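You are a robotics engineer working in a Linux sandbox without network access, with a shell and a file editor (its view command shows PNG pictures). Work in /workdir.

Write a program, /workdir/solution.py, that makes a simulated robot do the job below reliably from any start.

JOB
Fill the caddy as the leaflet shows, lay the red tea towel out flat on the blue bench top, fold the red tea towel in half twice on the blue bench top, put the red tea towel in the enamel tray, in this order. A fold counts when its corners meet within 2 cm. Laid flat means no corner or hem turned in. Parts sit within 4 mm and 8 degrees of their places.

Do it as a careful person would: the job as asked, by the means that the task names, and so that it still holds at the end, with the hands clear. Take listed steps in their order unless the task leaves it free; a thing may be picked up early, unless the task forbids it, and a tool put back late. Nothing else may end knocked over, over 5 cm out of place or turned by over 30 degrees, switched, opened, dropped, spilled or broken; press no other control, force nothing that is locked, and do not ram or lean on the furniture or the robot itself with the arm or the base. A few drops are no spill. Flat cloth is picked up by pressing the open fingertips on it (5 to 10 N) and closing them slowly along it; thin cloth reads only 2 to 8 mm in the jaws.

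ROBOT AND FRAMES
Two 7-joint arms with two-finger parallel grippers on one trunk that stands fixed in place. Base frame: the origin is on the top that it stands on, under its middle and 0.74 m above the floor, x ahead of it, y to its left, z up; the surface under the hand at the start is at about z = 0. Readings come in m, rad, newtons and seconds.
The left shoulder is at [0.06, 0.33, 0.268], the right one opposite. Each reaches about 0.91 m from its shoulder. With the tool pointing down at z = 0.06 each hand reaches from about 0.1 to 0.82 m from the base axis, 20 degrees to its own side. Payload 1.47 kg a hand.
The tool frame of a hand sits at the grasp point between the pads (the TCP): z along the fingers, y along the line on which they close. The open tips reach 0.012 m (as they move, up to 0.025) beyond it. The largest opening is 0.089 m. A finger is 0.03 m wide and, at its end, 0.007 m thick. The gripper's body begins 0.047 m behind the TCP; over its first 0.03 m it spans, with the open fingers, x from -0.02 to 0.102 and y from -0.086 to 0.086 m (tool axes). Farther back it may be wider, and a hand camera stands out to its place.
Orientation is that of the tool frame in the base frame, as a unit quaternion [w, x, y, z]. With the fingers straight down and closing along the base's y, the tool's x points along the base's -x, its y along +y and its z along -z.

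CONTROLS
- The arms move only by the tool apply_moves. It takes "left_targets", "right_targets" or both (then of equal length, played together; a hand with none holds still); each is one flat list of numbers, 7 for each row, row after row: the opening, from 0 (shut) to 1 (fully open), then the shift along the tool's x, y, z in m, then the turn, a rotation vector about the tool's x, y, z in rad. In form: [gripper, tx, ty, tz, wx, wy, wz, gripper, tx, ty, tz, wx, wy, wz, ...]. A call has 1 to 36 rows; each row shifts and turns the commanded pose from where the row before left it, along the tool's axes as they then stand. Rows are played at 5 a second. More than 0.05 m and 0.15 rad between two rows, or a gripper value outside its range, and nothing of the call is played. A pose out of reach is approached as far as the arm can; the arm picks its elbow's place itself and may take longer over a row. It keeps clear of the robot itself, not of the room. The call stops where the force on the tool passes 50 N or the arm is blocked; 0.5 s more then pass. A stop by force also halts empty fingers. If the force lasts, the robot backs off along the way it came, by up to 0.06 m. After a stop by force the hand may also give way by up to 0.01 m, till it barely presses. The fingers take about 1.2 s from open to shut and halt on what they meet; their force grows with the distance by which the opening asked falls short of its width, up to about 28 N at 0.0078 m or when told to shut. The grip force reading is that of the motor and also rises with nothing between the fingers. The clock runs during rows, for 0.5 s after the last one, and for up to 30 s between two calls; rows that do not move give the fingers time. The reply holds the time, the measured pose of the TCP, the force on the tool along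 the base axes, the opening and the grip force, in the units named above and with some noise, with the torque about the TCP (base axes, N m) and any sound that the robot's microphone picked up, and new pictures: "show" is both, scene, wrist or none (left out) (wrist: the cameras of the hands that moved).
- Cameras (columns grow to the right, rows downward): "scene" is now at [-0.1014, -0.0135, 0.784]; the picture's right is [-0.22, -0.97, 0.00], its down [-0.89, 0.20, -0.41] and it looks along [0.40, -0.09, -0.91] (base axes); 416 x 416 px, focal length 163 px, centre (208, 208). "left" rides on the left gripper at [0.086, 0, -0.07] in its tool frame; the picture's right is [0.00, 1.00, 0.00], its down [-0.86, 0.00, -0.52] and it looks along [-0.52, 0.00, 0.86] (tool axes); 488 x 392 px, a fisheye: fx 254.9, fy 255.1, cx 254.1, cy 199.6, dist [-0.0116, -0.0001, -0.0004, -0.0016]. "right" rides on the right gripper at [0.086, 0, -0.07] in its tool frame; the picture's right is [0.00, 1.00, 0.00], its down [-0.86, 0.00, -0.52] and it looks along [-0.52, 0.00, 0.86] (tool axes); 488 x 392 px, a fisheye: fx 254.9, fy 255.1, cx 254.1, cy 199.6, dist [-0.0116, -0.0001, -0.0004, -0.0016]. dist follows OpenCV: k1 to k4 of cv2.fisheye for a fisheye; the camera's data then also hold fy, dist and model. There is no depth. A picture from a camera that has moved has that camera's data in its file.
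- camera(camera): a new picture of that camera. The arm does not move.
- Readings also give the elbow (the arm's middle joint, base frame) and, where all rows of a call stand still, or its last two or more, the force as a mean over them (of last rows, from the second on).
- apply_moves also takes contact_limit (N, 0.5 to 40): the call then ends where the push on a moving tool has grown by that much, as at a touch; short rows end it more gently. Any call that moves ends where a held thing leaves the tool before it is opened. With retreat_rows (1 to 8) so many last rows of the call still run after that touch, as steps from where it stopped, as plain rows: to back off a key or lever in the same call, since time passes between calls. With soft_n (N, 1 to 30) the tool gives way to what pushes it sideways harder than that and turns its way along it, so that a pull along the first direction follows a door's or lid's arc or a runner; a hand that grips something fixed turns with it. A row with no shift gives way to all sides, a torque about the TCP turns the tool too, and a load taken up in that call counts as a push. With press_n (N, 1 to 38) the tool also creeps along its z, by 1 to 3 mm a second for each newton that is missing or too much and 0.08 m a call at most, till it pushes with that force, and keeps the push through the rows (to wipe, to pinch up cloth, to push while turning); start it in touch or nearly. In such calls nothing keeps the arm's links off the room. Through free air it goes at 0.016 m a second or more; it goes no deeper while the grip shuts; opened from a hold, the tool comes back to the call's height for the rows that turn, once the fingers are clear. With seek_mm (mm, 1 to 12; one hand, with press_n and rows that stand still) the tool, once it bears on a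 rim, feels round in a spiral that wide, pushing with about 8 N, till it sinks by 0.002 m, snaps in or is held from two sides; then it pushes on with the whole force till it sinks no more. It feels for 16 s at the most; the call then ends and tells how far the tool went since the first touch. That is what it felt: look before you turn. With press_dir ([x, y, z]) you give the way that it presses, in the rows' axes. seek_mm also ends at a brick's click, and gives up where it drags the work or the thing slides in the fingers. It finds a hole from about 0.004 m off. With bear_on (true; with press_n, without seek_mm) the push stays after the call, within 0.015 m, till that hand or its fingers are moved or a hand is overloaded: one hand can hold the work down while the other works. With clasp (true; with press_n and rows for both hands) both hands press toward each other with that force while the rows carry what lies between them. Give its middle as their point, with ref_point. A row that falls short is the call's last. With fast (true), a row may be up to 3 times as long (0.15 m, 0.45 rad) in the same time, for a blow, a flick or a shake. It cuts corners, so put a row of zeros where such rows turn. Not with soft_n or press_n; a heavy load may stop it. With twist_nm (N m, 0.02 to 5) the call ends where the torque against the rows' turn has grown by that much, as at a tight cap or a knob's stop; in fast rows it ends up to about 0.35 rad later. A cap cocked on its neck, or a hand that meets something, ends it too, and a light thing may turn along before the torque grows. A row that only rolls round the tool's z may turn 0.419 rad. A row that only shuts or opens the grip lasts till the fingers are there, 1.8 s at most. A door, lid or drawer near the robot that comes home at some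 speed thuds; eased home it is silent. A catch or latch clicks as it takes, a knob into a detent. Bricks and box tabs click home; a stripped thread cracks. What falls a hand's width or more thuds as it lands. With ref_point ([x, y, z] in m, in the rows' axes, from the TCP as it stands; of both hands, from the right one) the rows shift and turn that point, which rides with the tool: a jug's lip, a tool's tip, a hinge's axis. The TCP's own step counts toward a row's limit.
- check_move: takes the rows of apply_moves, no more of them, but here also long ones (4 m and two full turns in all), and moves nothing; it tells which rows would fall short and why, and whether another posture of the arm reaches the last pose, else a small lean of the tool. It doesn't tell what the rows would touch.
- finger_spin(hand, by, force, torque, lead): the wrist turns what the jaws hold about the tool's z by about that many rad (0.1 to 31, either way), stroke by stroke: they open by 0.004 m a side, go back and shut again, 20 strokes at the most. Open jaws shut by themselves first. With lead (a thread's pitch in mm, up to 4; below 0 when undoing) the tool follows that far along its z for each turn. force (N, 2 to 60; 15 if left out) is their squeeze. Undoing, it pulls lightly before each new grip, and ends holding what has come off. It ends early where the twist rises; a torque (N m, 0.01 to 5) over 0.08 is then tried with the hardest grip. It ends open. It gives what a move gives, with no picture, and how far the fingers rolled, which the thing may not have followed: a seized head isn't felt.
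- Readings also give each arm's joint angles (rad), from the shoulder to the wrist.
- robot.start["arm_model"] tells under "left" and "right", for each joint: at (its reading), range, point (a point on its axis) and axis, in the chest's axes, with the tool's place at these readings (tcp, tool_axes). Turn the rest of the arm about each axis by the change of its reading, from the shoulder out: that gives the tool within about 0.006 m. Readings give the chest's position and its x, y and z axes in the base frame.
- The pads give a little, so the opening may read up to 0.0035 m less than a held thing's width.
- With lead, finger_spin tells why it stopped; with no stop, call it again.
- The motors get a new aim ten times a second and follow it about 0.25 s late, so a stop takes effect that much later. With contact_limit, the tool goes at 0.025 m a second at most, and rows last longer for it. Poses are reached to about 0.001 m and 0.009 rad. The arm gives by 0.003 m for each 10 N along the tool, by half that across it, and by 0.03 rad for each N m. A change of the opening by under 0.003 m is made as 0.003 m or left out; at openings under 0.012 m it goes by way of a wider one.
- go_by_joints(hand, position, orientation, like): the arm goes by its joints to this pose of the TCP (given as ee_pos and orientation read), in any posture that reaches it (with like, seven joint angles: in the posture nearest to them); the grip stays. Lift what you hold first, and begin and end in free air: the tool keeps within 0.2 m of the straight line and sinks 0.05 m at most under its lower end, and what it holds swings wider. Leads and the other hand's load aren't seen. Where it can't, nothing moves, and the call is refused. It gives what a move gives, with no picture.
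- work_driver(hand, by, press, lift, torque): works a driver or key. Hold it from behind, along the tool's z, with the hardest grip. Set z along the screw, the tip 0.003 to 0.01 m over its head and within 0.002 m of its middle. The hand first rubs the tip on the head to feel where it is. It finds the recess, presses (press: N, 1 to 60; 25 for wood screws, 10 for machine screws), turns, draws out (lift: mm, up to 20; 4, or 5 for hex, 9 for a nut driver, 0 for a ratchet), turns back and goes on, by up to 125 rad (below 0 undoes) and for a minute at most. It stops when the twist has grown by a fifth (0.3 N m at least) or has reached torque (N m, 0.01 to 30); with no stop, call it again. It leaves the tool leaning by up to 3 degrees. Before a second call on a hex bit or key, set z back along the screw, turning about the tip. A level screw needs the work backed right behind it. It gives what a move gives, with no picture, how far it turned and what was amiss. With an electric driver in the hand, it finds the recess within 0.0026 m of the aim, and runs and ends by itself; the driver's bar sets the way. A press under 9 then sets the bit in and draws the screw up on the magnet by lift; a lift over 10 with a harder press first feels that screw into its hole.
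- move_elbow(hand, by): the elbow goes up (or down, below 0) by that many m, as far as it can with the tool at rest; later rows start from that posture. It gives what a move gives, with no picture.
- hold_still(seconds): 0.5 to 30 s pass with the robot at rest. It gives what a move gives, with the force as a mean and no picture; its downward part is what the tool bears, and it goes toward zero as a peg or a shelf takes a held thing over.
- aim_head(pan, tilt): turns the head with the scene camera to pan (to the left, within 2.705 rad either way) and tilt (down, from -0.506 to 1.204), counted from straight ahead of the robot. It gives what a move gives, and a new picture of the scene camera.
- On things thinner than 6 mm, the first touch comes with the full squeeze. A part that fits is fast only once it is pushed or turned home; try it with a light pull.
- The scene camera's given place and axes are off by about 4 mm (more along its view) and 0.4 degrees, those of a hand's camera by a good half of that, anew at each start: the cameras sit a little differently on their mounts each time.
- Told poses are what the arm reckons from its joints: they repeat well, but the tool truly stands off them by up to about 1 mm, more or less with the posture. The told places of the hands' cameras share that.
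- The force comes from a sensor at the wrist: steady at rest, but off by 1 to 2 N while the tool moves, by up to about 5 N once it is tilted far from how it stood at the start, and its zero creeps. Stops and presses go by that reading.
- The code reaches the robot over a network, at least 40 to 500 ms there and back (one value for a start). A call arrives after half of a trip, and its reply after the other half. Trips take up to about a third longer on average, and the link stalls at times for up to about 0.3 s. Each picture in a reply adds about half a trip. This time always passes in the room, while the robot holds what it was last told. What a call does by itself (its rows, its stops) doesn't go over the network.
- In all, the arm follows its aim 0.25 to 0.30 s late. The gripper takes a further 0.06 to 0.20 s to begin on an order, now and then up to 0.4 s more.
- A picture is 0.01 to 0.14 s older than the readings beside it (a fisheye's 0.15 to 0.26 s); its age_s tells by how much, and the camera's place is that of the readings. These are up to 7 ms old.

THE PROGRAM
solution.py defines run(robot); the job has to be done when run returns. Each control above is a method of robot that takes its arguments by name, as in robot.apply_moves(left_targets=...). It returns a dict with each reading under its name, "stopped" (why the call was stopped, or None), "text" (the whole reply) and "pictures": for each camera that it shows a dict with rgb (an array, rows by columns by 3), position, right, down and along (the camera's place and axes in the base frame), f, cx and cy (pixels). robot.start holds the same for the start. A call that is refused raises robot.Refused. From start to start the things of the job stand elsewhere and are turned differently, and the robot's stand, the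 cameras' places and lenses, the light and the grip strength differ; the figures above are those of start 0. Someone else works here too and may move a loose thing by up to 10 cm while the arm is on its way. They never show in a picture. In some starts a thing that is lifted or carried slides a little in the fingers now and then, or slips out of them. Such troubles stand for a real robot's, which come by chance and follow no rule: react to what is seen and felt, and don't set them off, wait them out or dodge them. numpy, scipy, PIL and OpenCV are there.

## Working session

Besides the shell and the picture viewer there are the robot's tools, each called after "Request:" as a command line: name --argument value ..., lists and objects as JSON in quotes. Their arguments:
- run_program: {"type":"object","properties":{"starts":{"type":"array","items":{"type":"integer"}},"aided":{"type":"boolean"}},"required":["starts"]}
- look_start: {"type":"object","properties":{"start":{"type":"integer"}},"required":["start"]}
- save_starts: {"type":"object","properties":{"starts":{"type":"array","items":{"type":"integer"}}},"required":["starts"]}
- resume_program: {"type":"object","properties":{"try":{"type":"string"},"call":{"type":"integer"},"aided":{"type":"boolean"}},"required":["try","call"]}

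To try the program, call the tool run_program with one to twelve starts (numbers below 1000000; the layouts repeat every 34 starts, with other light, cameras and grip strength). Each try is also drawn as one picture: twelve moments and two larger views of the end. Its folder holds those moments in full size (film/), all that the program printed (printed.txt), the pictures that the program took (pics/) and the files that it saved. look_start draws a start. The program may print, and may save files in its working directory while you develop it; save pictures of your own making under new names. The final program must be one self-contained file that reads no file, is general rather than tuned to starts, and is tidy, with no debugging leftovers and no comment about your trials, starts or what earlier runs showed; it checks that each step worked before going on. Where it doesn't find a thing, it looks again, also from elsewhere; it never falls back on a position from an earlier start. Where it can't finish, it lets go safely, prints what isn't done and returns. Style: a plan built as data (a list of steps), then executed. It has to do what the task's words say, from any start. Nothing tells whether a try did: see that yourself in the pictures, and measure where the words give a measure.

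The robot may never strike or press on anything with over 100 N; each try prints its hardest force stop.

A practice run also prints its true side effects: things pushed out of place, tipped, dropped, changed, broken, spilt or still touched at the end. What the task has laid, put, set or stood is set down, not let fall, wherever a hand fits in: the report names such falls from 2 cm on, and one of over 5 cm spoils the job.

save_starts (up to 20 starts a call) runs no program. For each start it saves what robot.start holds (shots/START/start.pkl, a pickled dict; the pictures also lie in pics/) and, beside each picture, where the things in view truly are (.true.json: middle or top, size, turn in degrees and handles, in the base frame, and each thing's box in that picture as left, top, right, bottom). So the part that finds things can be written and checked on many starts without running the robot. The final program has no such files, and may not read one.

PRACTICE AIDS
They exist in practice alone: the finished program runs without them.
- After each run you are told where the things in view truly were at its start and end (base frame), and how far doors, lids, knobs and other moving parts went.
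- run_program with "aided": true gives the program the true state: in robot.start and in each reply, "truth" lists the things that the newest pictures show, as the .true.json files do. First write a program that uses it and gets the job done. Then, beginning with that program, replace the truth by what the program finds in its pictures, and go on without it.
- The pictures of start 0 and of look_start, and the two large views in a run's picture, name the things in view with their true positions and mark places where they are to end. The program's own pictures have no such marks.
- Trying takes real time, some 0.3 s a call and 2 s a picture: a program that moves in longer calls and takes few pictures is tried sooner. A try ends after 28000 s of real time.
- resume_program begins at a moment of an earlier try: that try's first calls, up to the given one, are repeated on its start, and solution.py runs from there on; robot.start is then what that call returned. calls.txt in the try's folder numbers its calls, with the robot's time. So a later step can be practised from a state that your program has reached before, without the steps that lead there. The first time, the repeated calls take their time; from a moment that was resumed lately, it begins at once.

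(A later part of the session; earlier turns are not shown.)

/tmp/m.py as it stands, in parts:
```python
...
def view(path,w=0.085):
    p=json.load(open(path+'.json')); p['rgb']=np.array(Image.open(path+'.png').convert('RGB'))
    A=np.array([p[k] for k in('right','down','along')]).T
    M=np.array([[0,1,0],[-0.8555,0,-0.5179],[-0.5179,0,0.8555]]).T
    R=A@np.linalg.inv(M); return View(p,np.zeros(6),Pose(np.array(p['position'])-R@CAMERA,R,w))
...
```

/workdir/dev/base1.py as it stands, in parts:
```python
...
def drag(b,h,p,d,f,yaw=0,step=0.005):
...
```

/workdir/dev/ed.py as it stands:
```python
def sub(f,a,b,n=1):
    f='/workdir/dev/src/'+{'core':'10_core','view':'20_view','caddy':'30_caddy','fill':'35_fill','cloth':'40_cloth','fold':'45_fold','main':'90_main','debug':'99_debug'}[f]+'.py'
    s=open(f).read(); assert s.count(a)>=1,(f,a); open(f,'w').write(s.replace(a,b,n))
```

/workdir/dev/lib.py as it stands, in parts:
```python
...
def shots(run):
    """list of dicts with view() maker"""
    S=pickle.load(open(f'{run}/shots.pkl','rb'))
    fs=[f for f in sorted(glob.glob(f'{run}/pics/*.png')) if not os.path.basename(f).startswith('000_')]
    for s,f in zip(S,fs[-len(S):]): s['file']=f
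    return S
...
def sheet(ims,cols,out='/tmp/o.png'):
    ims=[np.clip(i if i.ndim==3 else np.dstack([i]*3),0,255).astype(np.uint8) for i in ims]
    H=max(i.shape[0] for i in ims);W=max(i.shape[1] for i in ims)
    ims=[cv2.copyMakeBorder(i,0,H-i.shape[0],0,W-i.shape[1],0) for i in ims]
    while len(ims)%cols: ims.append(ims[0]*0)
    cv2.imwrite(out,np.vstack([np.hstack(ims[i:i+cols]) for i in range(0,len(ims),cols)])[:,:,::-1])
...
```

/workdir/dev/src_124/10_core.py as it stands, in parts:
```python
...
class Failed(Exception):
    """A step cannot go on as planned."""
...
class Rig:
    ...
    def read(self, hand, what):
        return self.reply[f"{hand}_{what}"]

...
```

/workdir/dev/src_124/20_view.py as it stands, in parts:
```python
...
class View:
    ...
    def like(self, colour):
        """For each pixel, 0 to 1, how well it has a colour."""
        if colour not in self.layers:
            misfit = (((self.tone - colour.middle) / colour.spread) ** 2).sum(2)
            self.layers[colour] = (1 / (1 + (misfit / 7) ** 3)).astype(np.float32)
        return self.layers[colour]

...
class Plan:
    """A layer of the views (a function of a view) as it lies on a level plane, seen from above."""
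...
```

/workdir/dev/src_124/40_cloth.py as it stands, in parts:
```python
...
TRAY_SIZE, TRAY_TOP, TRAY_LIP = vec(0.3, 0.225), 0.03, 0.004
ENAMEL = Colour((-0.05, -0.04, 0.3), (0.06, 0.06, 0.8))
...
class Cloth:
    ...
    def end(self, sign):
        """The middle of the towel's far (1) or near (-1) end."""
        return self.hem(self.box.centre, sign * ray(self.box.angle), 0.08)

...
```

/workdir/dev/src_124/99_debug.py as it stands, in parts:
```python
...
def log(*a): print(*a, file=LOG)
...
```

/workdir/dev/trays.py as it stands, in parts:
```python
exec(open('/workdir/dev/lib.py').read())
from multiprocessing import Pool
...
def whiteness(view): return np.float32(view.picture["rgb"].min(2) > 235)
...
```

```bash
cd /workdir; cat dev/src/10_core.py; cat dev/src/99_debug.py
```

```text
"""Fill the sauce caddy, lay the tea towel flat, fold it twice and put it in the enamel tray.

Lengths are in metres and angles in radians, in the robot's base frame.
"""
import re
from collections import namedtuple
from contextlib import suppress
from functools import partial
from itertools import cycle, islice, product

import cv2
import numpy as np
from scipy.ndimage import binary_fill_holes
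from scipy.optimize import least_squares
from scipy.spatial.distance import cdist
from scipy.spatial.transform import Rotation

rad = np.radians
LEFT, RIGHT = HANDS = ("left", "right")
OPEN = 0.089            # widest opening of the jaws
ELBOW_BACK = -0.075     # the elbows stay ahead of this x, clear of what stands behind the robot


class Failed(Exception):
    """A step cannot go on as planned."""


class Awkward(Failed):
    """A pose is out of an arm's reach, or its elbow would go too far back."""


# ---------------------------------------------------------------- geometry

def vec(*values):
    return np.hstack(values).astype(float)


def length(v):
    return float(np.linalg.norm(v))


def unit(v):
    return np.asarray(v, float) / length(v)


def heading(v):
    return float(np.arctan2(v[1], v[0]))


def ray(angle):
    return vec(np.cos(angle), np.sin(angle))


def turned(points, angle):
    c, s = np.cos(angle), np.sin(angle)
    return np.asarray(points, float) @ np.array([[c, s], [-s, c]])


def across(v):
    """The direction a quarter turn to the left of v."""
    return vec(-v[1], v[0])


def wrap(angle):
    return (angle + np.pi) % (2 * np.pi) - np.pi


def spin(rotvec):
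    return Rotation.from_rotvec(rotvec).as_matrix()


def rotvec_of(matrix):
    return Rotation.from_matrix(matrix).as_rotvec()


def at_height(points, z):
    points = np.asarray(points, float)
    return np.concatenate([points, np.broadcast_to(z, points.shape[:-1])[..., None]], -1)


def leaning(angle, toward):
    """The turn that leans the top of a thing toward a level direction."""
    return spin(angle * vec(across(toward), 0))


def down(yaw, lean=0.0, toward=None):
    """Tool axes with the fingers down and the camera toward yaw; the hand's top leans toward a direction."""
    c, s = np.cos(yaw), np.sin(yaw)
    return leaning(lean, ray(yaw) if toward is None else toward) @ np.array([[c, s, 0], [s, -c, 0], [0, 0, -1.0]])


def yaw_of(axes):
    return heading(axes[:2, 0] + across(axes[:2, 1]))


def lean_of(axes):
    """How far the hand's top leans toward its camera."""
    return -np.arcsin(axes[2, 0])


def tip_reach(width):
    """How far the fingertips stand beyond the TCP at this opening."""
    return 0.026 - 0.013 * (width / OPEN) ** 2.5


Pose = namedtuple("Pose", "point axes width", defaults=[None])


def raised(pose, by):
    return pose._replace(point=pose.point + (0, 0, by))


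def at_level(pose, z):
    return raised(pose, z - pose.point[2])


def by_tip(tip, axes, width=None):
    """The pose that puts the middle between the fingertips at a point."""
    return Pose(tip - tip_reach(width or 0) * axes[:, 2], axes, width)


def steps_needed(a, b, step, turn):
    return int(np.ceil(max(length(b.point - a.point) / step, length(rotvec_of(b.axes @ a.axes.T)) / turn, 1)))


def between(a, b, count):
    """Poses at even steps in a straight line, from after one pose up to another."""
    turn, width = rotvec_of(b.axes @ a.axes.T), a.width if b.width is None else b.width
    return [Pose(a.point + (b.point - a.point) * t, spin(turn * t) @ a.axes, width)
            for t in np.arange(1, count + 1) / count]


# ---------------------------------------------------------------- the robot

class Arm:
    """Kinematic model of one arm, to choose postures and to foresee where the links will go."""

    def __init__(self, start, hand):
        model, chest = start["arm_model"][hand], np.array(start["chest position"])
        self.zero, self.limits = np.array(model["at"]), np.array(model["range"])
        self.axes = np.array([unit(axis) for axis in model["axis"]])
        self.points = np.array(model["point"]) + chest
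        self.tool = Pose(np.array(model["tcp"]) + chest, np.array(model["tool_axes"]).T)
        self.base = self.points[0, :2]
        self.sign = 1 if hand == RIGHT else -1

    def links(self, joints):
        """The tool's pose, and a point and the axis of each joint."""
        turns = spin(self.axes * (joints - self.zero)[:, None])
        frame, shift, points, axes = np.eye(3), np.zeros(3), [], []
        for point, axis, turn in zip(self.points, self.axes, turns):
            points.append(frame @ point + shift)
            axes.append(frame @ axis)
            shift, frame = shift + frame @ (point - turn @ point), frame @ turn
        return Pose(frame @ self.tool.point + shift, frame @ self.tool.axes), np.array(points), np.array(axes)

    def solve(self, joints, pose, swing=None):
        """Joints for a pose, by least motion from the given ones; swing puts the elbow that far to the left."""
        side = vec(across(unit(pose.point[:2] - self.base)), 0)
        for _ in range(60):
            tool, points, axes = self.links(joints)
            error = vec(pose.point - tool.point, rotvec_of(pose.axes @ tool.axes.T))
            jacobian = np.vstack([np.cross(axes, tool.point - points).T, axes.T])
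            if swing is not None:
                error = vec(error, np.clip(swing - (points[3] - points[1]) @ side, -0.02, 0.02))
                jacobian = np.vstack([jacobian, vec(np.cross(axes[:3], points[3] - points[:3]) @ side, 0, 0, 0, 0)])
            if np.abs(error).max() < 5e-4:
                return joints
            step = jacobian.T @ np.linalg.solve(jacobian @ jacobian.T + 1e-4 * np.eye(len(error)), error)
            joints = joints + step * min(1, 0.25 / np.abs(step).max())
        return None

    def posture(self, pose, swing=0.0):
        """Joints for a pose with the elbow up, swung outward where it would stand too far back."""
        bearing = heading(pose.point[:2] - self.base)
        joints = vec(self.sign * bearing, 0.1, 0, 2.0, 0, 1.1, -self.sign * wrap(yaw_of(pose.axes) - bearing))
        for extra in np.arange(0, 0.13, 0.04):
            joints = self.solve(joints, pose, swing - np.sign(bearing) * extra)
            if not self.allows(joints, 0.05):
                return None
            if self.elbow_room(joints) > 0.02:
                return joints
        return None

    def allows(self, joints, margin):
        return joints is not None and min(*(joints - self.limits[:, 0]), *(self.limits[:, 1] - joints)) > margin

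    def elbow_room(self, joints):
        return self.links(joints)[1][3, 0] - ELBOW_BACK

    def room_along(self, poses, swing=0.0, margin=0.0):
        """The elbow's least room on a way through poses, from the posture at the first; -1 if the arm cannot go it."""
        joints, least = self.posture(poses[0], swing), 0.03
        for a, b in zip(poses, poses[1:]):
            for pose in between(a, b, steps_needed(a, b, 0.08, 0.4)):
                joints = None if joints is None else self.solve(joints, pose)
                if not self.allows(joints, margin):
                    return -1
                least = min(least, self.elbow_room(joints))
        return least

    def best_swing(self, poses):
        """The elbow's swing at a way's start that leaves it the most room on that way."""
        return max((0.0, 0.04, -0.04, 0.08, -0.08), key=partial(self.room_along, poses))

    def way_round(self, start, goal):
        """The poses by which to go straight to a goal, with the hand turning the way round that its wrist allows."""
        bearings = [heading(pose.point[:2] - self.base) for pose in (start, goal)]
        yaws = [yaw_of(pose.axes) for pose in (start, goal)]
        turn = wrap(yaws[1] - bearings[1]) - wrap(yaws[0] - bearings[0]) + wrap(bearings[1] - bearings[0])
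        half = Pose((start.point + goal.point) / 2, spin([0, 0, turn / 2]) @ start.axes, goal.width)
        return [half, goal] if abs(turn) > 2 else [goal]

    def way_up(self, pose):
        """The poses by which an empty hand rises clear and upright; near its base it stays low, for its elbow."""
        (x, y, z), axes, _ = pose
        top = max(z, 0.2 if length((x, y) - self.base) > 0.3 or y < -0.5 else 0.09)
        upright = down(yaw_of(axes), max(lean_of(axes), 0))
        return [Pose(vec(x, y, min(z + 0.06, top)), axes), Pose(vec(x, y, top), upright)]

    def balls(self, joints):
        """Centres and radii of balls that fill the arm and its hand."""
        tool, points, _ = self.links(joints)
        hand = tool.point + np.array([[0, 0, -0.27], [0, 0, -0.12], [0, -0.04, -0.07], [0, 0.04, -0.07],
                                      [0.03, 0, -0.12], [0.082, 0, -0.08]]) @ tool.axes.T
        rods = [(points[1], points[3], 0.055), (points[3], points[5], 0.05), (points[5], points[6], 0.05),
                (*hand[0:2], 0.05), (*hand[2:4], 0.035), (*hand[4:6], 0.028)]
        return (np.vstack([np.linspace(a, b, 9) for a, b, _ in rods]), np.repeat([r for _, _, r in rods], 9))


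class Rig:
    """The robot's controls, in terms of poses in the base frame."""

    def __init__(self, robot):
        self.robot, self.reply = robot, robot.start
        self.arms = {hand: Arm(robot.start, hand) for hand in HANDS}
        self.width = {hand: 0.0 if self.read(hand, "finger_force") > 5 else min(OPEN, self.read(hand, "gripper_width"))
                      for hand in HANDS}
        self.mount = {hand: np.zeros(6) for hand in HANDS}

    def read(self, hand, what):
        return self.reply[f"{hand}_{what}"]

    def pose(self, hand):
        w, x, y, z = self.read(hand, "orientation")
        return Pose(np.array(self.read(hand, "ee_pos")), Rotation.from_quat([x, y, z, w]).as_matrix(), self.width[hand])

    def look(self, hand):
        tool = self.pose(hand)._replace(width=self.read(hand, "gripper_width"))
        return View(self.robot.camera(camera=hand)["pictures"][hand], self.mount[hand], tool)

    def foresee(self, paths):
        """Refuse paths that are out of reach, or on which the arms would meet or an elbow would go too far back."""
        joints = {hand: np.array(self.read(hand, "joint angles")) for hand in HANDS}
        count, rooms = len(next(iter(paths.values()))), []
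        for index in [*range(0, count - 1, 2), count - 1]:
            for hand in paths:
                joints[hand] = self.arms[hand].solve(joints[hand], paths[hand][index])
                if joints[hand] is None:
                    raise Awkward(f"a pose is out of the {hand} arm's reach")
            (a, ra), (b, rb) = (self.arms[hand].balls(joints[hand]) for hand in HANDS)
            rooms.append([(cdist(a, b) - ra[:, None] - rb).min(),
                          *(self.arms[hand].elbow_room(joints[hand]) for hand in paths)])
        meeting, *cramped = np.min(rooms, 0) < np.minimum(0, vec(rooms[0]) - 0.003)
        if meeting:
            raise Failed("the arms would meet")
        if any(cramped):
            raise Awkward("an elbow has no room for a move")

    def play(self, paths, **options):
        """Play one row between each two poses of each hand's path. With contact_limit, tells if it touched."""
        self.foresee(paths)
        rows = {hand: [vec(b.width / OPEN, a.axes.T @ (b.point - a.point), rotvec_of(a.axes.T @ b.axes))
                       for a, b in zip(path, path[1:])] for hand, path in paths.items()}
        laden = any(map(self.holds, paths))
        for first in range(0, len(next(iter(rows.values()))), 36):
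            targets = {f"{hand}_targets": vec(*rows[hand][first:first + 36]).tolist() for hand in rows}
            self.reply = self.robot.apply_moves(**targets, **options)
            self.width.update({hand: paths[hand][:first + 37][-1].width for hand in paths})
            stop = self.reply["stopped"]
            if stop and "left the tool" in stop and not laden:      # cloth that only clung to the fingers
                row = first + int(re.search(r"row (\d+)|$", stop)[1] or 1)
                return self.move({hand: path[row:] for hand, path in paths.items()}, **options)
            if stop and ("left the tool" in stop or not {"contact_limit", "seek_mm"} & set(options)):
                raise Failed(stop)
            if stop:
                return True
            if "out of reach" in self.reply["text"] or "meet the other arm" in self.reply["text"]:
                raise Failed("a pose is out of reach")
        return False

    def move(self, goals, step=0.04, turn=0.14, rest=0, **options):
        """Take each hand through its poses in straight lines, after resting for some rows."""
        paths = {hand: [self.pose(hand)] * (1 + rest) for hand in goals}
        for poses in zip(*goals.values()):
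            count = max(steps_needed(path[-1], pose, step, turn) for path, pose in zip(paths.values(), poses))
            for path, pose in zip(paths.values(), poses):
                path += between(path[-1], pose, count)
        return self.play(paths, **options)

    def shift(self, hands, offset, width=None, **options):
        poses = {hand: self.pose(hand) for hand in hands}
        return self.move({hand: [Pose(p.point + offset, p.axes, width)] for hand, p in poses.items()}, **options)

    def rise(self, hands, z, **options):
        """Move hands straight up or down to a height; they lean as they go, out for an elbow or in for the reach."""
        def goal(hand, lean):
            point, axes, _ = self.pose(hand)
            return Pose(vec(point[:2], z), leaning(lean, unit(point[:2] - self.arms[hand].base)) @ axes)

        for lean in (0, 0.2, -0.2, 0.4, -0.4, 0.6, -0.6):
            with suppress(Awkward):
                return self.move({hand: [goal(hand, lean)] for hand in hands}, **options)
        raise Failed("a hand cannot go straight up or down from where it is")

    def swing(self, hand, goal, **options):
        return self.move({hand: self.arms[hand].way_round(self.pose(hand), goal)}, **options)

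    def travel(self, hand, goal, swing=0.0):
        """Take an empty hand through free air to a pose, with the arm in a known posture."""
        floor = max(0.12, min(goal.point[2], 0.2))
        if self.pose(hand).point[2] < floor - 0.01:
            self.rise([hand], floor)
        joints = self.arms[hand].posture(goal, swing)
        if joints is None:
            raise Failed(f"a pose is out of the {hand} arm's reach")
        x, y, z, w = Rotation.from_matrix(goal.axes).as_quat()
        try:
            self.reply = self.robot.go_by_joints(hand=hand, position=goal.point.tolist(),
                                                 orientation=[w, x, y, z], like=joints.tolist())
        except self.robot.Refused:
            self.swing(hand, Pose(goal.point, goal.axes))
        if self.reply["stopped"]:
            raise Failed(self.reply["stopped"])

    def holds(self, hand):
        """Whether shut jaws have something between them; on thin cloth their force reads low."""
        width = self.read(hand, "gripper_width")
        return self.width[hand] == 0 and width > 0.001 and (width < 0.015 or self.read(hand, "finger_force") > 5)

    def withdraw(self, hand):
        self.move({hand: self.arms[hand].way_up(self.pose(hand))})

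    def let_go(self, hands):
        """Lower whatever the hands hold till it rests, open them and lift them clear."""
        holding = [hand for hand in hands if self.holds(hand)]
        if holding:
            self.rise(holding, 0.028, step=0.01, contact_limit=3)
        for hand in hands:
            self.shift([hand], 0, width=min(self.read(hand, "gripper_width") + 0.02, OPEN))
            self.withdraw(hand)


# ======== development only
import pickle, traceback, time
np.set_printoptions(precision=4, suppress=True, linewidth=200)
LOG = open('log.txt', 'w', buffering=1)
def log(*a): print(*a, file=LOG)
TRUTH = {}
SHOTS = []
class Spy:
    def __init__(s, robot):
        s.r = robot; s.start = robot.start; s.Refused = robot.Refused; s.n = 0; s.last = robot.start
        TRUTH.update({t['name']: t for t in robot.start.get('truth', [])})
    def __getattr__(s, name):
        def call(**kw):
            try: r = getattr(s.r, name)(**kw)
            except s.Refused as e:
                log('  >> REFUSED', name, e); raise
            s.n += 1
            TRUTH.update({t['name']: t for t in r.get('truth', [])})
            if name == 'camera':
                SHOTS.append(dict(mount=RIG[0].mount.get(kw['camera']) if RIG[0] else None, n=s.n, cam=kw['camera'], truth=dict(TRUTH), seen=[t['name'] for t in r.get('truth', [])], tag=TAG[0],
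                                  state={k: v for k, v in s.last.items() if k.startswith(('left_', 'right_'))}))
                log('  #%d pic %d %s' % (s.n, len(SHOTS) - 1, kw['camera']))
                pickle.dump(SHOTS, open('shots.pkl', 'wb'))
            else:
                s.last = r
                for l in r['text'].split('\n'):
                    if not l.startswith(('left_', 'right_', 'clock', 'chest', 'head', 'left joints', 'right joints', 'hardest', 'stops so')): log('  >>', l)
                for h in HANDS:
                    if kw.get('hand') == h or h + '_targets' in kw:
                        log('  #%d' % s.n, name[:5], h[0], r[h + '_ee_pos'], 'F', r[h + '_ft_force'], 'w', r[h + '_gripper_width'], r[h + '_finger_force'], 't', r['clock'], 'elb', np.round(r[h + '_elbow'], 2))
            return r
        return call
TAG = ['']
def error(part, found):
    t = TRUTH.get(part.name)
    if not t or found is None: return ''
    return 'err %s tilt %s' % (np.round(1000 * (found.foot + found.axis * part.kind.height / 2 - t['centre']), 1), t.get('tilt'))
def dev_fill(rig):
    rig.travel(LEFT, Pose(vec(0.35, 0.25, 0.3), down(0)))
    f = Filling(rig)
    for part in LEAFLET: f.put(part)
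    return f

def dev_topple(rig, which):
    rig.travel(LEFT, Pose(vec(0.35, 0.25, 0.3), down(0)))
    f = Filling(rig)
    for i, part in enumerate(LEAFLET):
        if i in which:
            f.survey()
            point = f.loose[part].foot + part.kind.grip_z * UP
            g = f.roomy(part, [(Pose(point, down(yaw, rad(22)), 0.06), 0.001 * abs(yaw - 2 * np.sin(100 * point[0]))) for yaw in rad(np.arange(-150, 121, 15))])[0]
            f.take(part, g)
            d = vec(ray(yaw_of(g.axes)), 0); R = spin(np.cross(d, UP) * rad(42))
            foot = f.loose[part].foot + 0.014 * UP + 0.03 * d
            rig.shift([RIGHT], 0.014 * UP)
            rig.move({RIGHT: [Pose(foot + R @ (part.kind.grip_z * UP), R @ g.axes)]})
            rig.shift([RIGHT], 0, width=0.07); rig.rise([RIGHT], 0.2); rig.robot.hold_still(seconds=2)
            f.loose = {}; log("TOPPLED", part.name, -d)
        f.put(part)

RIG = [None]
def tcorn(): return np.array(TRUTH['red tea towel']['own_corners'])
def note(cloth=None, tag=''):
    if 'red tea towel' not in TRUTH: return
    t = TRUTH['red tea towel']; c = tcorn(); d = lambda i, j: int(1000 * length(c[i] - c[j]))
    log("TOWEL", TAG[0], tag, (1000 * c).round().astype(int).tolist(), 'open', t.get('lies_open'), 'top', t['top_z'], 'gaps 01 %d 32 %d | 03 %d 12 %d 02 %d 13 %d' % (d(0, 1), d(3, 2), d(0, 3), d(1, 2), d(0, 2), d(1, 3)))
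    if cloth is not None:
        log("  SEEN", cloth.whole, cloth.box.centre, '%.1f' % np.degrees(cloth.box.angle), cloth.box.size, (1000 * cloth.corners).round().astype(int).tolist())
def error_tray(box):
    t = TRUTH.get('enamel tray')
    return (box.centre, box.angle) if not t else ((1000 * (box.centre - t['centre'][:2])).round(1), np.degrees(box.angle))
def peek(tag, default=None):
    RIG[0].look(RIGHT); note(None, tag)
    if default is not None:
        c = tcorn(); log("  GUESS", default); return (c[0, :2] + c[1, :2]) / 2
def dev_known(rig):
    """a Filling as it is after its job, from pictures"""
    RIG[0] = rig; f = Filling(rig)
    f.views = f.look_round(LOOKOUTS[0]); f.sheet = find_sheet(f.views)
    k = TRUTH['sauce caddy']; f.caddy = vec(k['centre'][:2], rad((k['yaw'] % 180) - 90)); f.placed = list(LEAFLET)
    return f
def dev_towel(rig, f, steps=('lay_flat', 'fold_lengthwise', 'turn_strip', 'fold_across', 'turn_stack', 'put_in_tray'), w=None):
    RIG[0] = rig; w = w or Folding(rig, f)
    for step in steps:
        TAG[0] = step; log("STEP", step, 'call', rig.robot.n); getattr(w, step)()
    return w
def dev_resume(rig, see=None):
    """a Folding as it was in the resumed run"""
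    RIG[0] = rig; f = Filling.__new__(Filling); f.rig = rig; w = Folding(rig, f)
    if 'enamel tray' not in TRUTH or 'sauce caddy' not in TRUTH: rig.robot.camera(camera='scene'); SHOTS.clear()
    here = vec((TRUTH.get('enamel tray') or TRUTH['towel tray'])[ 'centre' if 'enamel tray' in TRUTH else 'top'][:2], TRUTH['sauce caddy']['centre'][:2])
    key, mount, w.edge, yaw = min(KNOWN, key=lambda k: length(here - k[0]))
    rig.mount[RIGHT] = np.array(mount); w.tray = Box(here[:2], rad((yaw + 45) % 90 - 45), TRAY_SIZE)
    k = TRUTH['sauce caddy']; ring = Box(here[2:], rad(k['yaw']), np.array(k['size'][:2])).sides().reshape(-1, 2)
    f.obstacles = lambda *a, **k: at_height(at_height(ring, 0), 0.004)
    log("RESUME", here, w.edge, w.tray.angle); note()
    return w
def dev_toppling(robot, count=1):
    """the whole job, with some parts toppled just before their turn"""
    rng = np.random.default_rng(int(robot.start['pictures']['scene']['rgb'].sum()))
    which = [LEAFLET[i] for i in rng.choice(6, count, replace=False)]; put = Filling.put
    def toppled(f, part):
        rig = f.rig
        if part in which:
            try:
                f.survey()
                point = f.loose[part].foot + part.kind.grip_z * UP; pref = rng.uniform(-2.5, 2)
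                g = next(g for g in f.roomy(part, [(Pose(point, down(yaw, rad(22)), 0.06), 0.003 * abs(yaw - pref)) for yaw in rad(np.arange(-150, 121, 15))]) if f.can_carry(part, g))
                f.take(part, g)
                d = vec(ray(yaw_of(g.axes)), 0); R = spin(np.cross(d, UP) * rad(42))
                foot = f.loose[part].foot + 0.014 * UP + 0.03 * d
                rig.shift([RIGHT], 0.014 * UP)
                rig.move({RIGHT: [Pose(foot + R @ (part.kind.grip_z * UP), R @ g.axes)]})
                rig.shift([RIGHT], 0, width=0.07); rig.rise([RIGHT], 0.2); rig.robot.hold_still(seconds=2)
                log("TOPPLED", part.name, -d)
            except (Failed, StopIteration, KeyError) as e:
                log("NOT TOPPLED", part.name, repr(e)); rig.let_go([RIGHT])
            f.loose = {}
        put(f, part)
    Filling.put = toppled
    main(robot)
def dev_parts(rig, parts, caddy=None, mount=None):
    RIG[0] = rig; f = Filling(rig); f.placed = [p for i, p in enumerate(LEAFLET) if i < parts[0]]
    if caddy is not None: f.caddy = vec(caddy); rig.mount[RIGHT] = vec(mount)
    for i in parts: f.put(LEAFLET[i])
```

```bash
cd /workdir/dev; python3 - <<'E'
from ed import sub
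sub('cloth','''def find_tray(views):
    plan = Plan(views, lambda view: view.like(ENAMEL), ((0.1, 0.7), (-0.3, 0.4)), TRAY_TOP - 0.003)''','''def whiteness(view):
    """For each pixel, how like enamel it is; in the sun's glare that shows as plain white."""
    return np.maximum(view.like(ENAMEL), np.clip((np.float32(view.picture["rgb"][..., :2].min(2)) - 215) / 40, 0, 0.8))


def find_tray(views):
    plan = Plan(views, whiteness, ((0.1, 0.7), (-0.3, 0.4)), TRAY_TOP - 0.003)''')
sub('cloth','    if score < 0.3:\n        raise Failed("the tray','    if score < 0.2:\n        raise Failed("the tray')
sub('fill','found.score > 0.33}','found.score > 0.2}')
E
cd /workdir; for r in 124_start2003 112_start404 112_start401 124_start14; do echo == $r; awk '/STEP fold the towel in half call/{f=1} /landed/{if(f)exit} f' runs/$r/log.txt | cut -c1-230 | tail -28; done; grep EDGE runs/124_start2003/log.txt runs/112_start404/log.txt runs/112_start401/log.txt runs/124_start14/log.txt
```

```text
== 124_start2003
  #170 pic 32 right
TOWEL fold the towel in half  [[616, 18, -1], [304, 15, 1], [302, -442, 1], [618, -437, 0]] open 1.0 top 0.003 gaps 01 312 32 316 | 03 455 12 457 02 556 13 550
  SEEN True [ 0.457  -0.2145] 0.0 [0.32  0.463] [[614, 14], [306, 13], [306, -439], [615, -434]]
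SHORT [-1. -1.]
  #171 go_by l [0.578, -0.0136, 0.1296] F [-0.2, -0.2, 0.0] w 0.0 13.0 t 301.5 elb [0.22 0.23 0.5 ]
  #172 go_by r [0.5778, -0.4122, 0.1297] F [0.5, 0.1, 0.0] w 0.0 15.7 t 304.0 elb [ 0.19 -0.35  0.53]
  #173 apply l [0.5798, -0.0079, 0.0033] F [0.0, -0.1, 0.1] w 0.0876 0.0 t 307.4 elb [0.31 0.22 0.39]
  #173 apply r [0.5825, -0.4142, 0.0001] F [0.6, -0.1, 0.0] w 0.088 0.1 t 307.4 elb [ 0.33 -0.36  0.39]
  #174 apply l [0.5638, -0.0072, 0.0403] F [0.0, -0.2, 0.1] w 0.0876 0.1 t 311.7 elb [0.29 0.22 0.42]
  #174 apply r [0.5661, -0.4121, 0.0413] F [0.4, 0.0, -0.2] w 0.088 0.0 t 311.7 elb [ 0.31 -0.36  0.43]
  #175 apply l [0.6027, -0.0018, 0.0339] F [-0.1, -0.2, 0.2] w 0.0032 2.8 t 314.4 elb [0.3  0.22 0.41]
  #175 apply r [0.6047, -0.4123, 0.0315] F [1.0, 0.4, -0.1] w 0.0021 20.0 t 314.4 elb [ 0.32 -0.36  0.41]
GRIP [0.0032, 0.0021]
  #176 pic 33 right
TOWEL fold the towel in half scooped [[604, 3, 39], [311, 17, 1], [307, -441, 1], [605, -431, 33]] open 0.97 top 0.039 gaps 01 295 32 299 | 03 434 12 458 02 535 13 536
  #177 apply l [0.3967, -0.0053, 0.1173] F [-0.2, -1.0, 0.0] w 0.0029 2.2 t 318.5 elb [0.11 0.29 0.56]
  #177 apply r [0.3969, -0.429, 0.1178] F [0.5, 0.7, 0.1] w 0.0021 20.1 t 318.5 elb [ 0.07 -0.33  0.57]
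GRIP [0.0029, 0.0021]
  #178 pic 34 left
BELOW [0.306 0.014] [0.309 0.01 ]
TOWEL fold the towel in half  [[396, -1, 122], [313, 15, 1], [308, -441, 1], [397, -446, 114]] open 0.53 top 0.122 gaps 01 147 32 143 | 03 445 12 456 02 464 13 482
  #179 pic 35 right
BELOW [ 0.306 -0.443] [ 0.311 -0.44 ]
TOWEL fold the towel in half  [[396, -1, 122], [313, 15, 1], [308, -441, 1], [397, -446, 114]] open 0.53 top 0.122 gaps 01 147 32 143 | 03 445 12 456 02 464 13 482
  #180 apply l [0.3339, -0.0051, 0.0391] F [-0.1, -0.7, -0.3] w 0.0029 2.0 t 321.1 elb [0.13 0.24 0.54]
  #180 apply r [0.3335, -0.4289, 0.0398] F [0.9, 0.4, 0.1] w 0.0021 20.2 t 321.1 elb [ 0.07 -0.34  0.56]
GRIP [0.0029, 0.0021]
  #181 pic 36 right
== 112_start404
  #206 pic 40 right
TOWEL fold the towel in half  [[619, -78, -8], [307, -80, 1], [307, -537, 2], [620, -529, 0]] open 1.0 top 0.005 gaps 01 312 32 313 | 03 451 12 457 02 555 13 547
  SEEN True [ 0.4562 -0.3155] 0.5 [0.3187 0.4734] [[607, -78], [305, -82], [307, -537], [615, -528]]
SHORT [-1. -1.]
  #207 go_by l [0.5768, -0.1101, 0.1297] F [0.0, -0.7, -0.2] w 0.0 22.5 t 411.5 elb [0.23 0.19 0.47]
  #208 go_by r [0.5761, -0.5074, 0.1298] F [0.0, 0.1, 0.2] w 0.0 22.8 t 414.2 elb [ 0.2  -0.38  0.52]
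  #209 apply l [0.5733, -0.1041, 0.003] F [0.5, -0.2, 0.4] w 0.0879 0.1 t 417.6 elb [0.31 0.19 0.35]
  #209 apply r [0.5761, -0.5089, 0.0004] F [-0.1, 0.0, 0.4] w 0.0879 0.0 t 417.6 elb [ 0.33 -0.4   0.38]
  #210 apply l [0.5617, -0.1033, 0.0404] F [0.4, -0.3, 0.5] w 0.0879 0.1 t 421.9 elb [0.3  0.19 0.38]
  #210 apply r [0.5637, -0.5075, 0.0403] F [-0.2, 0.2, 0.3] w 0.0879 0.1 t 421.9 elb [ 0.31 -0.4   0.41]
  #211 apply l [0.601, -0.0987, 0.0354] F [0.4, -0.6, 1.8] w 0.0021 27.5 t 424.9 elb [0.31 0.19 0.36]
  #211 apply r [0.602, -0.5076, 0.0305] F [-0.1, 0.1, 0.3] w 0.0021 27.9 t 424.9 elb [ 0.32 -0.4   0.39]
GRIP [0.0021, 0.0021]
  #212 pic 41 right
TOWEL fold the towel in half scooped [[603, -88, 40], [315, -76, 1], [307, -535, 2], [604, -524, 34]] open 0.97 top 0.04 gaps 01 290 32 298 | 03 436 12 459 02 537 13 534
  #213 apply l [0.395, -0.0989, 0.1172] F [0.0, -0.8, -0.2] w 0.0021 27.6 t 429.6 elb [0.13 0.24 0.54]
  #213 apply r [0.3949, -0.5218, 0.1169] F [0.0, 0.2, 0.2] w 0.0021 27.9 t 429.6 elb [ 0.1  -0.36  0.56]
GRIP [0.0021, 0.0021]
  #214 pic 42 left
BELOW [ 0.3039 -0.0802] [ 0.316 -0.082]
TOWEL fold the towel in half  [[395, -89, 123], [315, -77, 1], [310, -535, 2], [396, -538, 116]] open 0.52 top 0.123 gaps 01 146 32 142 | 03 449 12 458 02 469 13 481
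  #215 pic 43 right
BELOW [ 0.3041 -0.5382] [ 0.308 -0.533]
TOWEL fold the towel in half  [[395, -89, 123], [315, -77, 1], [310, -535, 2], [396, -538, 115]] open 0.52 top 0.123 gaps 01 146 32 142 | 03 449 12 458 02 469 13 481
  #216 apply l [0.3442, -0.1013, 0.0406] F [-0.2, -1.0, 2.2] w 0.0021 27.7 t 433.1 elb [0.14 0.2  0.52]
  #216 apply r [0.332, -0.5251, 0.0406] F [0.3, 0.5, 0.1] w 0.0021 27.4 t 433.1 elb [ 0.1  -0.37  0.56]
GRIP [0.0021, 0.0021]
  #217 pic 44 right
== 112_start401
  #188 pic 36 right
TOWEL fold the towel in half  [[620, -79, -8], [307, -82, 1], [304, -537, 1], [619, -532, 0]] open 0.99 top 0.005 gaps 01 313 32 315 | 03 453 12 455 02 556 13 547
  SEEN True [ 0.4575 -0.315 ] 0.0 [0.317 0.47 ] [[613, -85], [308, -82], [305, -534], [613, -532]]
SHORT [-1.  2.]
  #189 go_by l [0.5781, -0.1112, 0.1305] F [0.4, -0.3, 0.2] w 0.0 20.9 t 363.9 elb [0.23 0.19 0.47]
  #190 go_by r [0.5748, -0.5102, 0.1303] F [-0.4, 0.4, 0.0] w 0.0 22.8 t 366.5 elb [ 0.2  -0.38  0.52]
  #191 apply l [0.5759, -0.1041, 0.0032] F [0.7, 0.2, 0.2] w 0.088 0.1 t 369.3 elb [0.31 0.19 0.34]
  #191 apply r [0.5788, -0.5088, 0.0002] F [-1.7, -0.1, -0.1] w 0.0884 0.0 t 369.3 elb [ 0.33 -0.4   0.38]
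  #192 apply l [0.5636, -0.1037, 0.0405] F [0.4, -0.3, -0.1] w 0.088 0.0 t 373.7 elb [0.3  0.19 0.38]
  #192 apply r [0.5636, -0.5099, 0.0413] F [-1.6, -0.4, -0.2] w 0.0884 0.0 t 373.7 elb [ 0.31 -0.4   0.41]
  #193 apply l [0.6027, -0.0988, 0.0351] F [-0.2, -0.7, 1.3] w 0.0036 8.6 t 376.5 elb [0.31 0.19 0.35]
  #193 apply r [0.6022, -0.5105, 0.031] F [-1.0, 0.2, 0.3] w 0.002 27.7 t 376.5 elb [ 0.32 -0.4   0.39]
GRIP [0.0036, 0.002]
  #194 pic 37 right
TOWEL fold the towel in half scooped [[598, -88, 20], [321, -75, 1], [305, -532, 1], [602, -527, 33]] open 0.96 top 0.033 gaps 01 277 32 298 | 03 439 12 457 02 532 13 533
  #195 apply l [0.3964, -0.1012, 0.1161] F [0.5, -0.1, 0.0] w 0.0032 7.0 t 381.7 elb [0.13 0.23 0.54]
  #195 apply r [0.3943, -0.522, 0.1176] F [-0.2, 0.8, -0.2] w 0.002 28.1 t 381.7 elb [ 0.1  -0.36  0.56]
GRIP [0.0032, 0.002]
  #196 pic 38 left
BELOW [ 0.306 -0.081] [ 0.319 -0.077]
TOWEL fold the towel in half  [[398, -90, 101], [318, -76, 1], [307, -532, 1], [394, -538, 114]] open 0.5 top 0.12 gaps 01 128 32 142 | 03 448 12 456 02 462 13 481
  #197 pic 39 right
BELOW [ 0.303 -0.536] [ 0.307 -0.53 ]
TOWEL fold the towel in half  [[398, -90, 101], [318, -76, 1], [307, -532, 1], [394, -538, 114]] open 0.5 top 0.12 gaps 01 128 32 142 | 03 448 12 456 02 462 13 481
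  #198 apply l [0.347, -0.0961, 0.0398] F [0.3, -1.3, 1.3] w 0.0032 7.2 t 384.9 elb [0.14 0.21 0.52]
  #198 apply r [0.3302, -0.5226, 0.0409] F [0.5, 2.0, -0.3] w 0.002 28.1 t 384.9 elb [ 0.1  -0.37  0.56]
GRIP [0.0032, 0.002]
  #199 pic 40 right
== 124_start14
  #181 pic 33 right
TOWEL fold the towel in half  [[617, -82, -6], [305, -86, 1], [301, -541, 1], [616, -538, 1]] open 1.0 top 0.005 gaps 01 312 32 315 | 03 456 12 455 02 557 13 548
  SEEN True [ 0.4579 -0.3138] -0.5 [0.3157 0.4662] [[612, -86], [308, -87], [304, -538], [611, -539]]
SHORT [-2.  2.]
  #182 go_by l [0.5787, -0.113, 0.13] F [-0.8, 1.1, 0.0] w 0.0 21.4 t 349.2 elb [0.23 0.19 0.47]
  #183 go_by r [0.575, -0.5128, 0.1302] F [-0.3, 0.3, -0.3] w 0.0 16.2 t 351.7 elb [ 0.2  -0.38  0.52]
  #184 apply l [0.5797, -0.1068, 0.0036] F [0.6, 1.6, 0.6] w 0.0881 0.0 t 354.9 elb [0.31 0.18 0.33]
  #184 apply r [0.5823, -0.5157, 0.0001] F [0.0, 0.3, -0.5] w 0.0881 0.1 t 354.9 elb [ 0.33 -0.4   0.37]
  #185 apply l [0.5646, -0.1066, 0.0408] F [0.7, 2.1, 0.0] w 0.0881 0.0 t 359.3 elb [0.3  0.19 0.37]
  #185 apply r [0.5636, -0.5136, 0.0404] F [-0.1, 0.1, -0.1] w 0.0881 0.0 t 359.3 elb [ 0.31 -0.4   0.41]
  #186 apply l [0.6044, -0.1018, 0.0344] F [0.4, 1.9, 0.3] w 0.0019 28.0 t 361.9 elb [0.31 0.19 0.35]
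  #186 apply r [0.6024, -0.5141, 0.0307] F [0.1, 0.3, 0.4] w 0.0019 28.1 t 361.9 elb [ 0.32 -0.4   0.39]
GRIP [0.0019, 0.0019]
  #187 pic 34 right
TOWEL fold the towel in half scooped [[605, -90, 34], [308, -86, 1], [305, -543, 1], [603, -532, 31]] open 0.99 top 0.035 gaps 01 298 32 299 | 03 442 12 457 02 544 13 535
  #188 apply l [0.3978, -0.1047, 0.1173] F [-1.1, 1.0, -0.4] w 0.0019 27.8 t 365.9 elb [0.14 0.23 0.54]
  #188 apply r [0.3929, -0.528, 0.118] F [-0.1, 0.3, -0.3] w 0.0019 28.3 t 365.9 elb [ 0.1  -0.37  0.56]
GRIP [0.0019, 0.0019]
  #189 pic 35 left
BELOW [ 0.3071 -0.0868] [ 0.307 -0.091]
TOWEL fold the towel in half  [[398, -93, 117], [308, -88, 1], [305, -543, 1], [394, -545, 112]] open 0.53 top 0.117 gaps 01 146 32 142 | 03 452 12 455 02 473 13 478
  #190 pic 36 right
BELOW [ 0.3029 -0.5418] [ 0.307 -0.54 ]
TOWEL fold the towel in half  [[398, -93, 117], [308, -88, 1], [305, -543, 1], [394, -545, 112]] open 0.53 top 0.117 gaps 01 146 32 142 | 03 452 12 455 02 473 13 478
  #191 apply l [0.335, -0.1058, 0.0399] F [-1.6, 1.0, -0.7] w 0.0019 27.5 t 368.4 elb [0.14 0.2  0.52]
  #191 apply r [0.3316, -0.5294, 0.0392] F [-0.2, 0.3, -0.2] w 0.0019 27.8 t 368.4 elb [ 0.11 -0.37  0.56]
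GRIP [0.0019, 0.0019]
  #192 pic 37 right
runs/124_start2003/log.txt:EDGE 0.6000
runs/112_start404/log.txt:EDGE 0.5970
runs/112_start401/log.txt:EDGE 0.5990
runs/124_start14/log.txt:EDGE 0.6000
```

```bash
cd /workdir; cat > dev/sc.py <<'E'
import sys,re,glob,ast,numpy as np
np.set_printoptions(linewidth=220,suppress=True,precision=1)
rows=[]
for run in sys.argv[1:]:
  for d in sorted(glob.glob('/workdir/runs/%s_start*'%run)):
    try: L=open(d+'/log.txt').read()
    except: continue
    T=[(m[0],np.array(ast.literal_eval(m[1]),float)) for m in re.findall(r'TOWEL fold the towel in half (scooped|landed|) (\[\[.*?\]\]) open',L)]
    tags=[t[0] for t in T]
    if tags.count('landed')!=1 or tags.count('scooped')!=1: continue
    i=tags.index('scooped'); pre,sc,mid,ld,end=T[i-1][1],T[i][1],T[i+1][1],T[tags.index('landed')][1],T[-1][1]
    S=L[:L.index('half scooped')]
    A=re.findall(r'apply l (\[.*?\]) F (\[.*?\]) w (\S+) (\S+)',S)[-3:]
    P=[np.array(ast.literal_eval(a[0]))*1000 for a in A]; F=[np.array(ast.literal_eval(a[1])) for a in A]
    rows.append((d[14:].replace('_start',':'),*(mid[1]-pre[1])[:2],*pre[0],P[0][0],P[0][1]-pre[0][1],P[0][2],P[1][0],P[1][2],P[2][0],P[2][2],*(F[1]-F[0]),*(F[2]-F[1]),float(A[2][2])*1000,float(A[2][3]),*(sc[0]-pre[0])[:2],sc[0][2],(end[0]-end[1])[0]))
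print('           drag(2)     pre(3)          x0  dy  z0    x1 z1   x2  z2    dF1(3)  dF2(3)  w f   scdx scdy scz gap')
for r in sorted(rows,key=lambda r:-r[1]): print('%-9s'%r[0],' '.join('%5.1f'%v if abs(v)<100 else '%5.0f'%v for v in r[1:]))
E
python3 dev/sc.py 104 112 114 116 117 124 | awk 'NR<26 || NR%3==0'
```

```text
           drag(2)     pre(3)          x0  dy  z0    x1 z1   x2  z2    dF1(3)  dF2(3)  w f   scdx scdy scz gap
112:401    11.0   6.0   620 -79.0  -8.0   576 -25.1   3.2   564  40.5   603  35.1  -0.3  -0.5  -0.3  -0.6  -0.4   1.4   3.6   8.6 -22.0  -9.0  20.0 -14.0
124:2003    9.0   0.0   616  18.0  -1.0   580 -25.9   3.3   564  40.3   603  33.9   0.0  -0.1   0.0  -0.1   0.0   0.1   3.2   2.8 -12.0 -15.0  39.0 -11.0
112:404     8.0   3.0   619 -78.0  -8.0   573 -26.1   3.0   562  40.4   601  35.4  -0.1  -0.1   0.1   0.0  -0.3   1.3   2.1  27.5 -16.0 -10.0  40.0 -15.0
112:405     4.0  -3.0   618  20.0  -3.0   580 -25.0   3.2   568  40.8   607  34.5   0.1   0.0   0.1  -0.5   0.0   0.4   2.0  26.7 -13.0  -5.0  28.0   7.0
114:442     4.0  -1.0   614 -81.0  -7.0   581 -27.1   3.4   565  40.2   604  33.9  -0.5  -0.1  -0.2  -0.2  -0.1   0.2   2.0  27.9 -12.0  -4.0  31.0   4.0
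117:475     4.0  -1.0   564 -24.0  -7.0   531 -24.9   3.1   514  40.8   553  34.3   0.1  -0.1  -0.2  -0.3   0.9   0.1   1.9  28.5 -12.0  -7.0  31.0   2.0
124:1065    4.0  -3.0   614 -29.0  -9.0   580 -27.5   3.1   566  40.0   605  34.4   0.2   0.0  -0.4  -0.3   0.0   0.1   9.9  22.8 -12.0 -18.0  39.0   6.0
104:1026    3.0  -3.0   615  20.0  -7.0   576 -28.5   3.2   564  41.4   604  34.9  -0.2  -0.3  -0.1  -0.1   0.2   0.2   2.1  27.9 -12.0  -7.0  33.0  -1.0
112:408     3.0  -1.0   614 -82.0  -4.0   578 -25.0   3.0   565  40.1   604  34.2   0.1   0.2   0.2   0.0   0.0   0.0   2.0  27.8 -11.0  -5.0  29.0   7.0
116:452     3.0  -2.0   616 -84.0  -8.0   579 -23.5   3.0   563  40.4   602  34.1  -0.3  -0.1  -0.2   0.1  -0.1   0.1   1.9  27.8 -13.0 -10.0  36.0  -3.0
117:465     3.0  -1.0   565 -29.0  -5.0   531 -28.6   3.0   515  40.7   554  34.4  -0.2  -0.1  -0.1   0.2  -0.1   0.2   2.1  27.6 -12.0  -6.0  33.0   6.0
117:469     3.0  -2.0   614 -79.0  -7.0   577 -25.2   2.8   563  39.7   602  33.9   0.2   0.3  -0.3   0.4   0.4   0.1   2.1  20.6 -11.0  -7.0  34.0  -1.0
117:470     3.0  -1.0   616 -78.0  -5.0   580 -26.4   4.3   564  40.0   602  33.7   0.1  -0.1  -0.2  -0.2   0.0   0.2   1.9  21.4 -14.0  -4.0  31.0   3.0
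117:473     3.0  -1.0   615  20.0  -5.0   580 -27.3   3.3   564  39.5   603  34.6  -0.5   0.8   0.6   0.4  -0.4  -0.4   2.0  28.1 -13.0  -5.0  32.0   0.0
124:10      3.0  -2.0   614 -81.0  -5.0   580 -29.5   4.6   564  40.2   602  34.2  -0.2   0.1   0.2  -0.5  -0.1  -0.2   1.9  27.6 -12.0  -6.0  32.0   5.0
124:14      3.0  -2.0   617 -82.0  -6.0   580 -24.8   3.6   565  40.8   604  34.4   0.1   0.5  -0.6  -0.3  -0.2   0.3   1.9  28.0 -12.0  -8.0  34.0   3.0
124:2002    3.0  -1.0   615 -76.0  -9.0   580 -28.0   2.7   565  40.9   604  34.4   0.2  -0.1  -0.4  -0.2   0.1   0.2   1.9  23.5 -12.0  -6.0  32.0   5.0
124:212     3.0  -2.0   615 -30.0  -7.0   579 -23.9   1.2   564  40.6   603  35.0   0.0  -0.3  -0.1  -0.1  -0.2   0.4   2.0  26.5 -13.0  -7.0  31.0   0.0
104:1040    2.0  -2.0   617 -80.0  -7.0   574 -27.8   1.9   563  41.3   602  34.5  -0.7   0.2  -0.2   0.5  -0.2   0.6   2.1  28.1 -16.0  -7.0  33.0  -2.0
104:1041    2.0  -2.0   616 -83.0  -6.0   576 -29.8   2.4   564  40.1   603  35.2   0.0   0.4   0.3   0.2  -0.5  -0.2   1.9  19.5 -13.0  -6.0  35.0   2.0
104:314     2.0  -1.0   616 -28.0  -8.0   580 -26.9   3.3   567  40.6   606  34.0   0.0  -0.1   0.2   0.1   0.2  -0.4   2.0  28.0 -11.0  -8.0  32.0   5.0
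112:400     2.0  -2.0   617 -84.0  -8.0   578 -25.6   4.7   564  40.1   603  33.6  -0.2   0.0   0.2  -0.1  -0.2   0.2   2.0  27.7 -14.0  -8.0  34.0  -2.0
112:409     2.0   0.0   617 -20.0  -5.0   577 -28.9   3.3   565  40.1   604  34.0  -0.1   0.0  -0.2  -0.1  -0.1   0.2   2.1  28.0 -14.0  -4.0  31.0   8.0
112:410     2.0  -2.0   616 -74.0  -7.0   577 -25.6   1.4   566  42.0   605  36.9  -0.2   0.2  -0.2  -0.3   0.0   0.6   1.9  28.3 -13.0  -6.0  32.0   6.0
114:446     2.0  -3.0   615 -78.0  -6.0   579 -28.3   3.0   563  40.5   601  35.4   0.0   0.2  -0.2  -0.1  -0.2   0.0   2.0  28.2 -14.0  -5.0  30.0   3.0
116:454     2.0  -3.0   615 -79.0  -4.0   579 -28.4   3.0   563  41.3   601  35.1   0.0   0.0   0.4  -0.2  -0.1  -0.1   2.1  23.4 -15.0  -5.0  30.0   7.0
116:463     2.0  -2.0   615 -80.0  -8.0   581 -24.2   3.0   565  39.7   604  33.5   0.2   0.1   0.0   0.0   0.0  -0.2   1.9  28.0 -11.0 -11.0  34.0  -1.0
124:2007    2.0  -1.0   614 -21.0  -3.0   578 -23.8   4.2   562  40.7   601  34.1   0.2   0.1   0.0  -0.3  -0.2   0.1   2.2  27.8 -13.0  -8.0  33.0  -2.0
104:1035    1.0  -2.0   614 -78.0  -6.0   575 -28.1   3.0   562  41.0   600  34.1   0.0   0.3   0.6  -0.3  -0.1  -0.4   2.0  28.2 -13.0  -8.0  35.0   5.0
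112:310     1.0  -2.0   616 -87.0  -8.0   574 -22.5   2.0   560  40.1   599  34.6   0.1  -0.3  -0.1  -0.1   0.1   0.0   2.1  28.2 -19.0  -5.0  28.0   2.0
112:406     1.0  -2.0   615 -77.0  -7.0   576 -28.7   3.1   563  40.8   603  35.1   0.2  -0.1   0.3  -0.4  -0.6  -0.3   1.9  27.7 -13.0  -8.0  36.0   0.0
114:448     1.0  -5.0   616  18.0  -4.0   580 -25.5   3.2   564  40.3   603  34.0  -0.2   0.5   0.0  -0.4  -0.5  -0.3   1.9  28.3 -16.0  -3.0  27.0   5.0
116:457     1.0  -3.0   616 -83.0  -7.0   577 -23.1   3.1   561  40.2   601  34.4  -0.3  -0.3  -0.4   0.3   0.2   0.4   1.9  27.7 -16.0  -8.0  32.0   2.0
117:464     1.0  -2.0   615 -80.0  -6.0   578 -29.0   3.5   562  39.6   602  33.8  -0.4  -0.2  -0.1   0.1   0.2   0.2   2.2  23.1 -14.0  -7.0  33.0   0.0
117:474     1.0  -2.0   617 -79.0  -6.0   576 -27.4   3.1   562  39.8   600  34.6  -0.1  -0.1   0.0  -0.4  -0.2  -0.1   1.9  27.7 -16.0  -6.0  32.0   0.0
112:407     0.0   0.0   567 -24.0  -5.0   525 -25.3   1.8   514  41.2   551  35.5   0.3   0.4   0.3  -0.3  -0.2   0.2   2.1  28.2 -17.0  -6.0  34.0   5.0
116:456     0.0  -2.0   617 -83.0  -5.0   578 -25.0   3.2   560  40.2   600  34.0  -0.2   0.6  -0.2   0.1  -0.1   0.2   1.9  24.1 -18.0  -6.0  33.0   5.0
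124:207     0.0  -3.0   615 -81.0  -6.0   578 -29.4   3.0   561  40.0   601  34.4   0.2   0.0  -0.4  -0.3   0.1   0.4   1.9  27.9 -16.0  -5.0  32.0  -1.0
```

```bash
cd /workdir; cat > dev/lp.py <<'E'
exec(open('/workdir/dev/lib.py').read())
ims=[]
for r in '112_start401 112_start404 124_start2003 124_start14 112_start408 116_start452'.split():
    s=[s for s in shots('runs/'+r) if s['cam']=='left'][-1]
    im=cv2.imread(s['file'])[:,:,::-1].copy(); cv2.putText(im,r,(5,20),0,0.6,(255,255,0),2); ims.append(im)
sheet(ims,3)
E
python3 dev/lp.py
```

```text
(no output)
```

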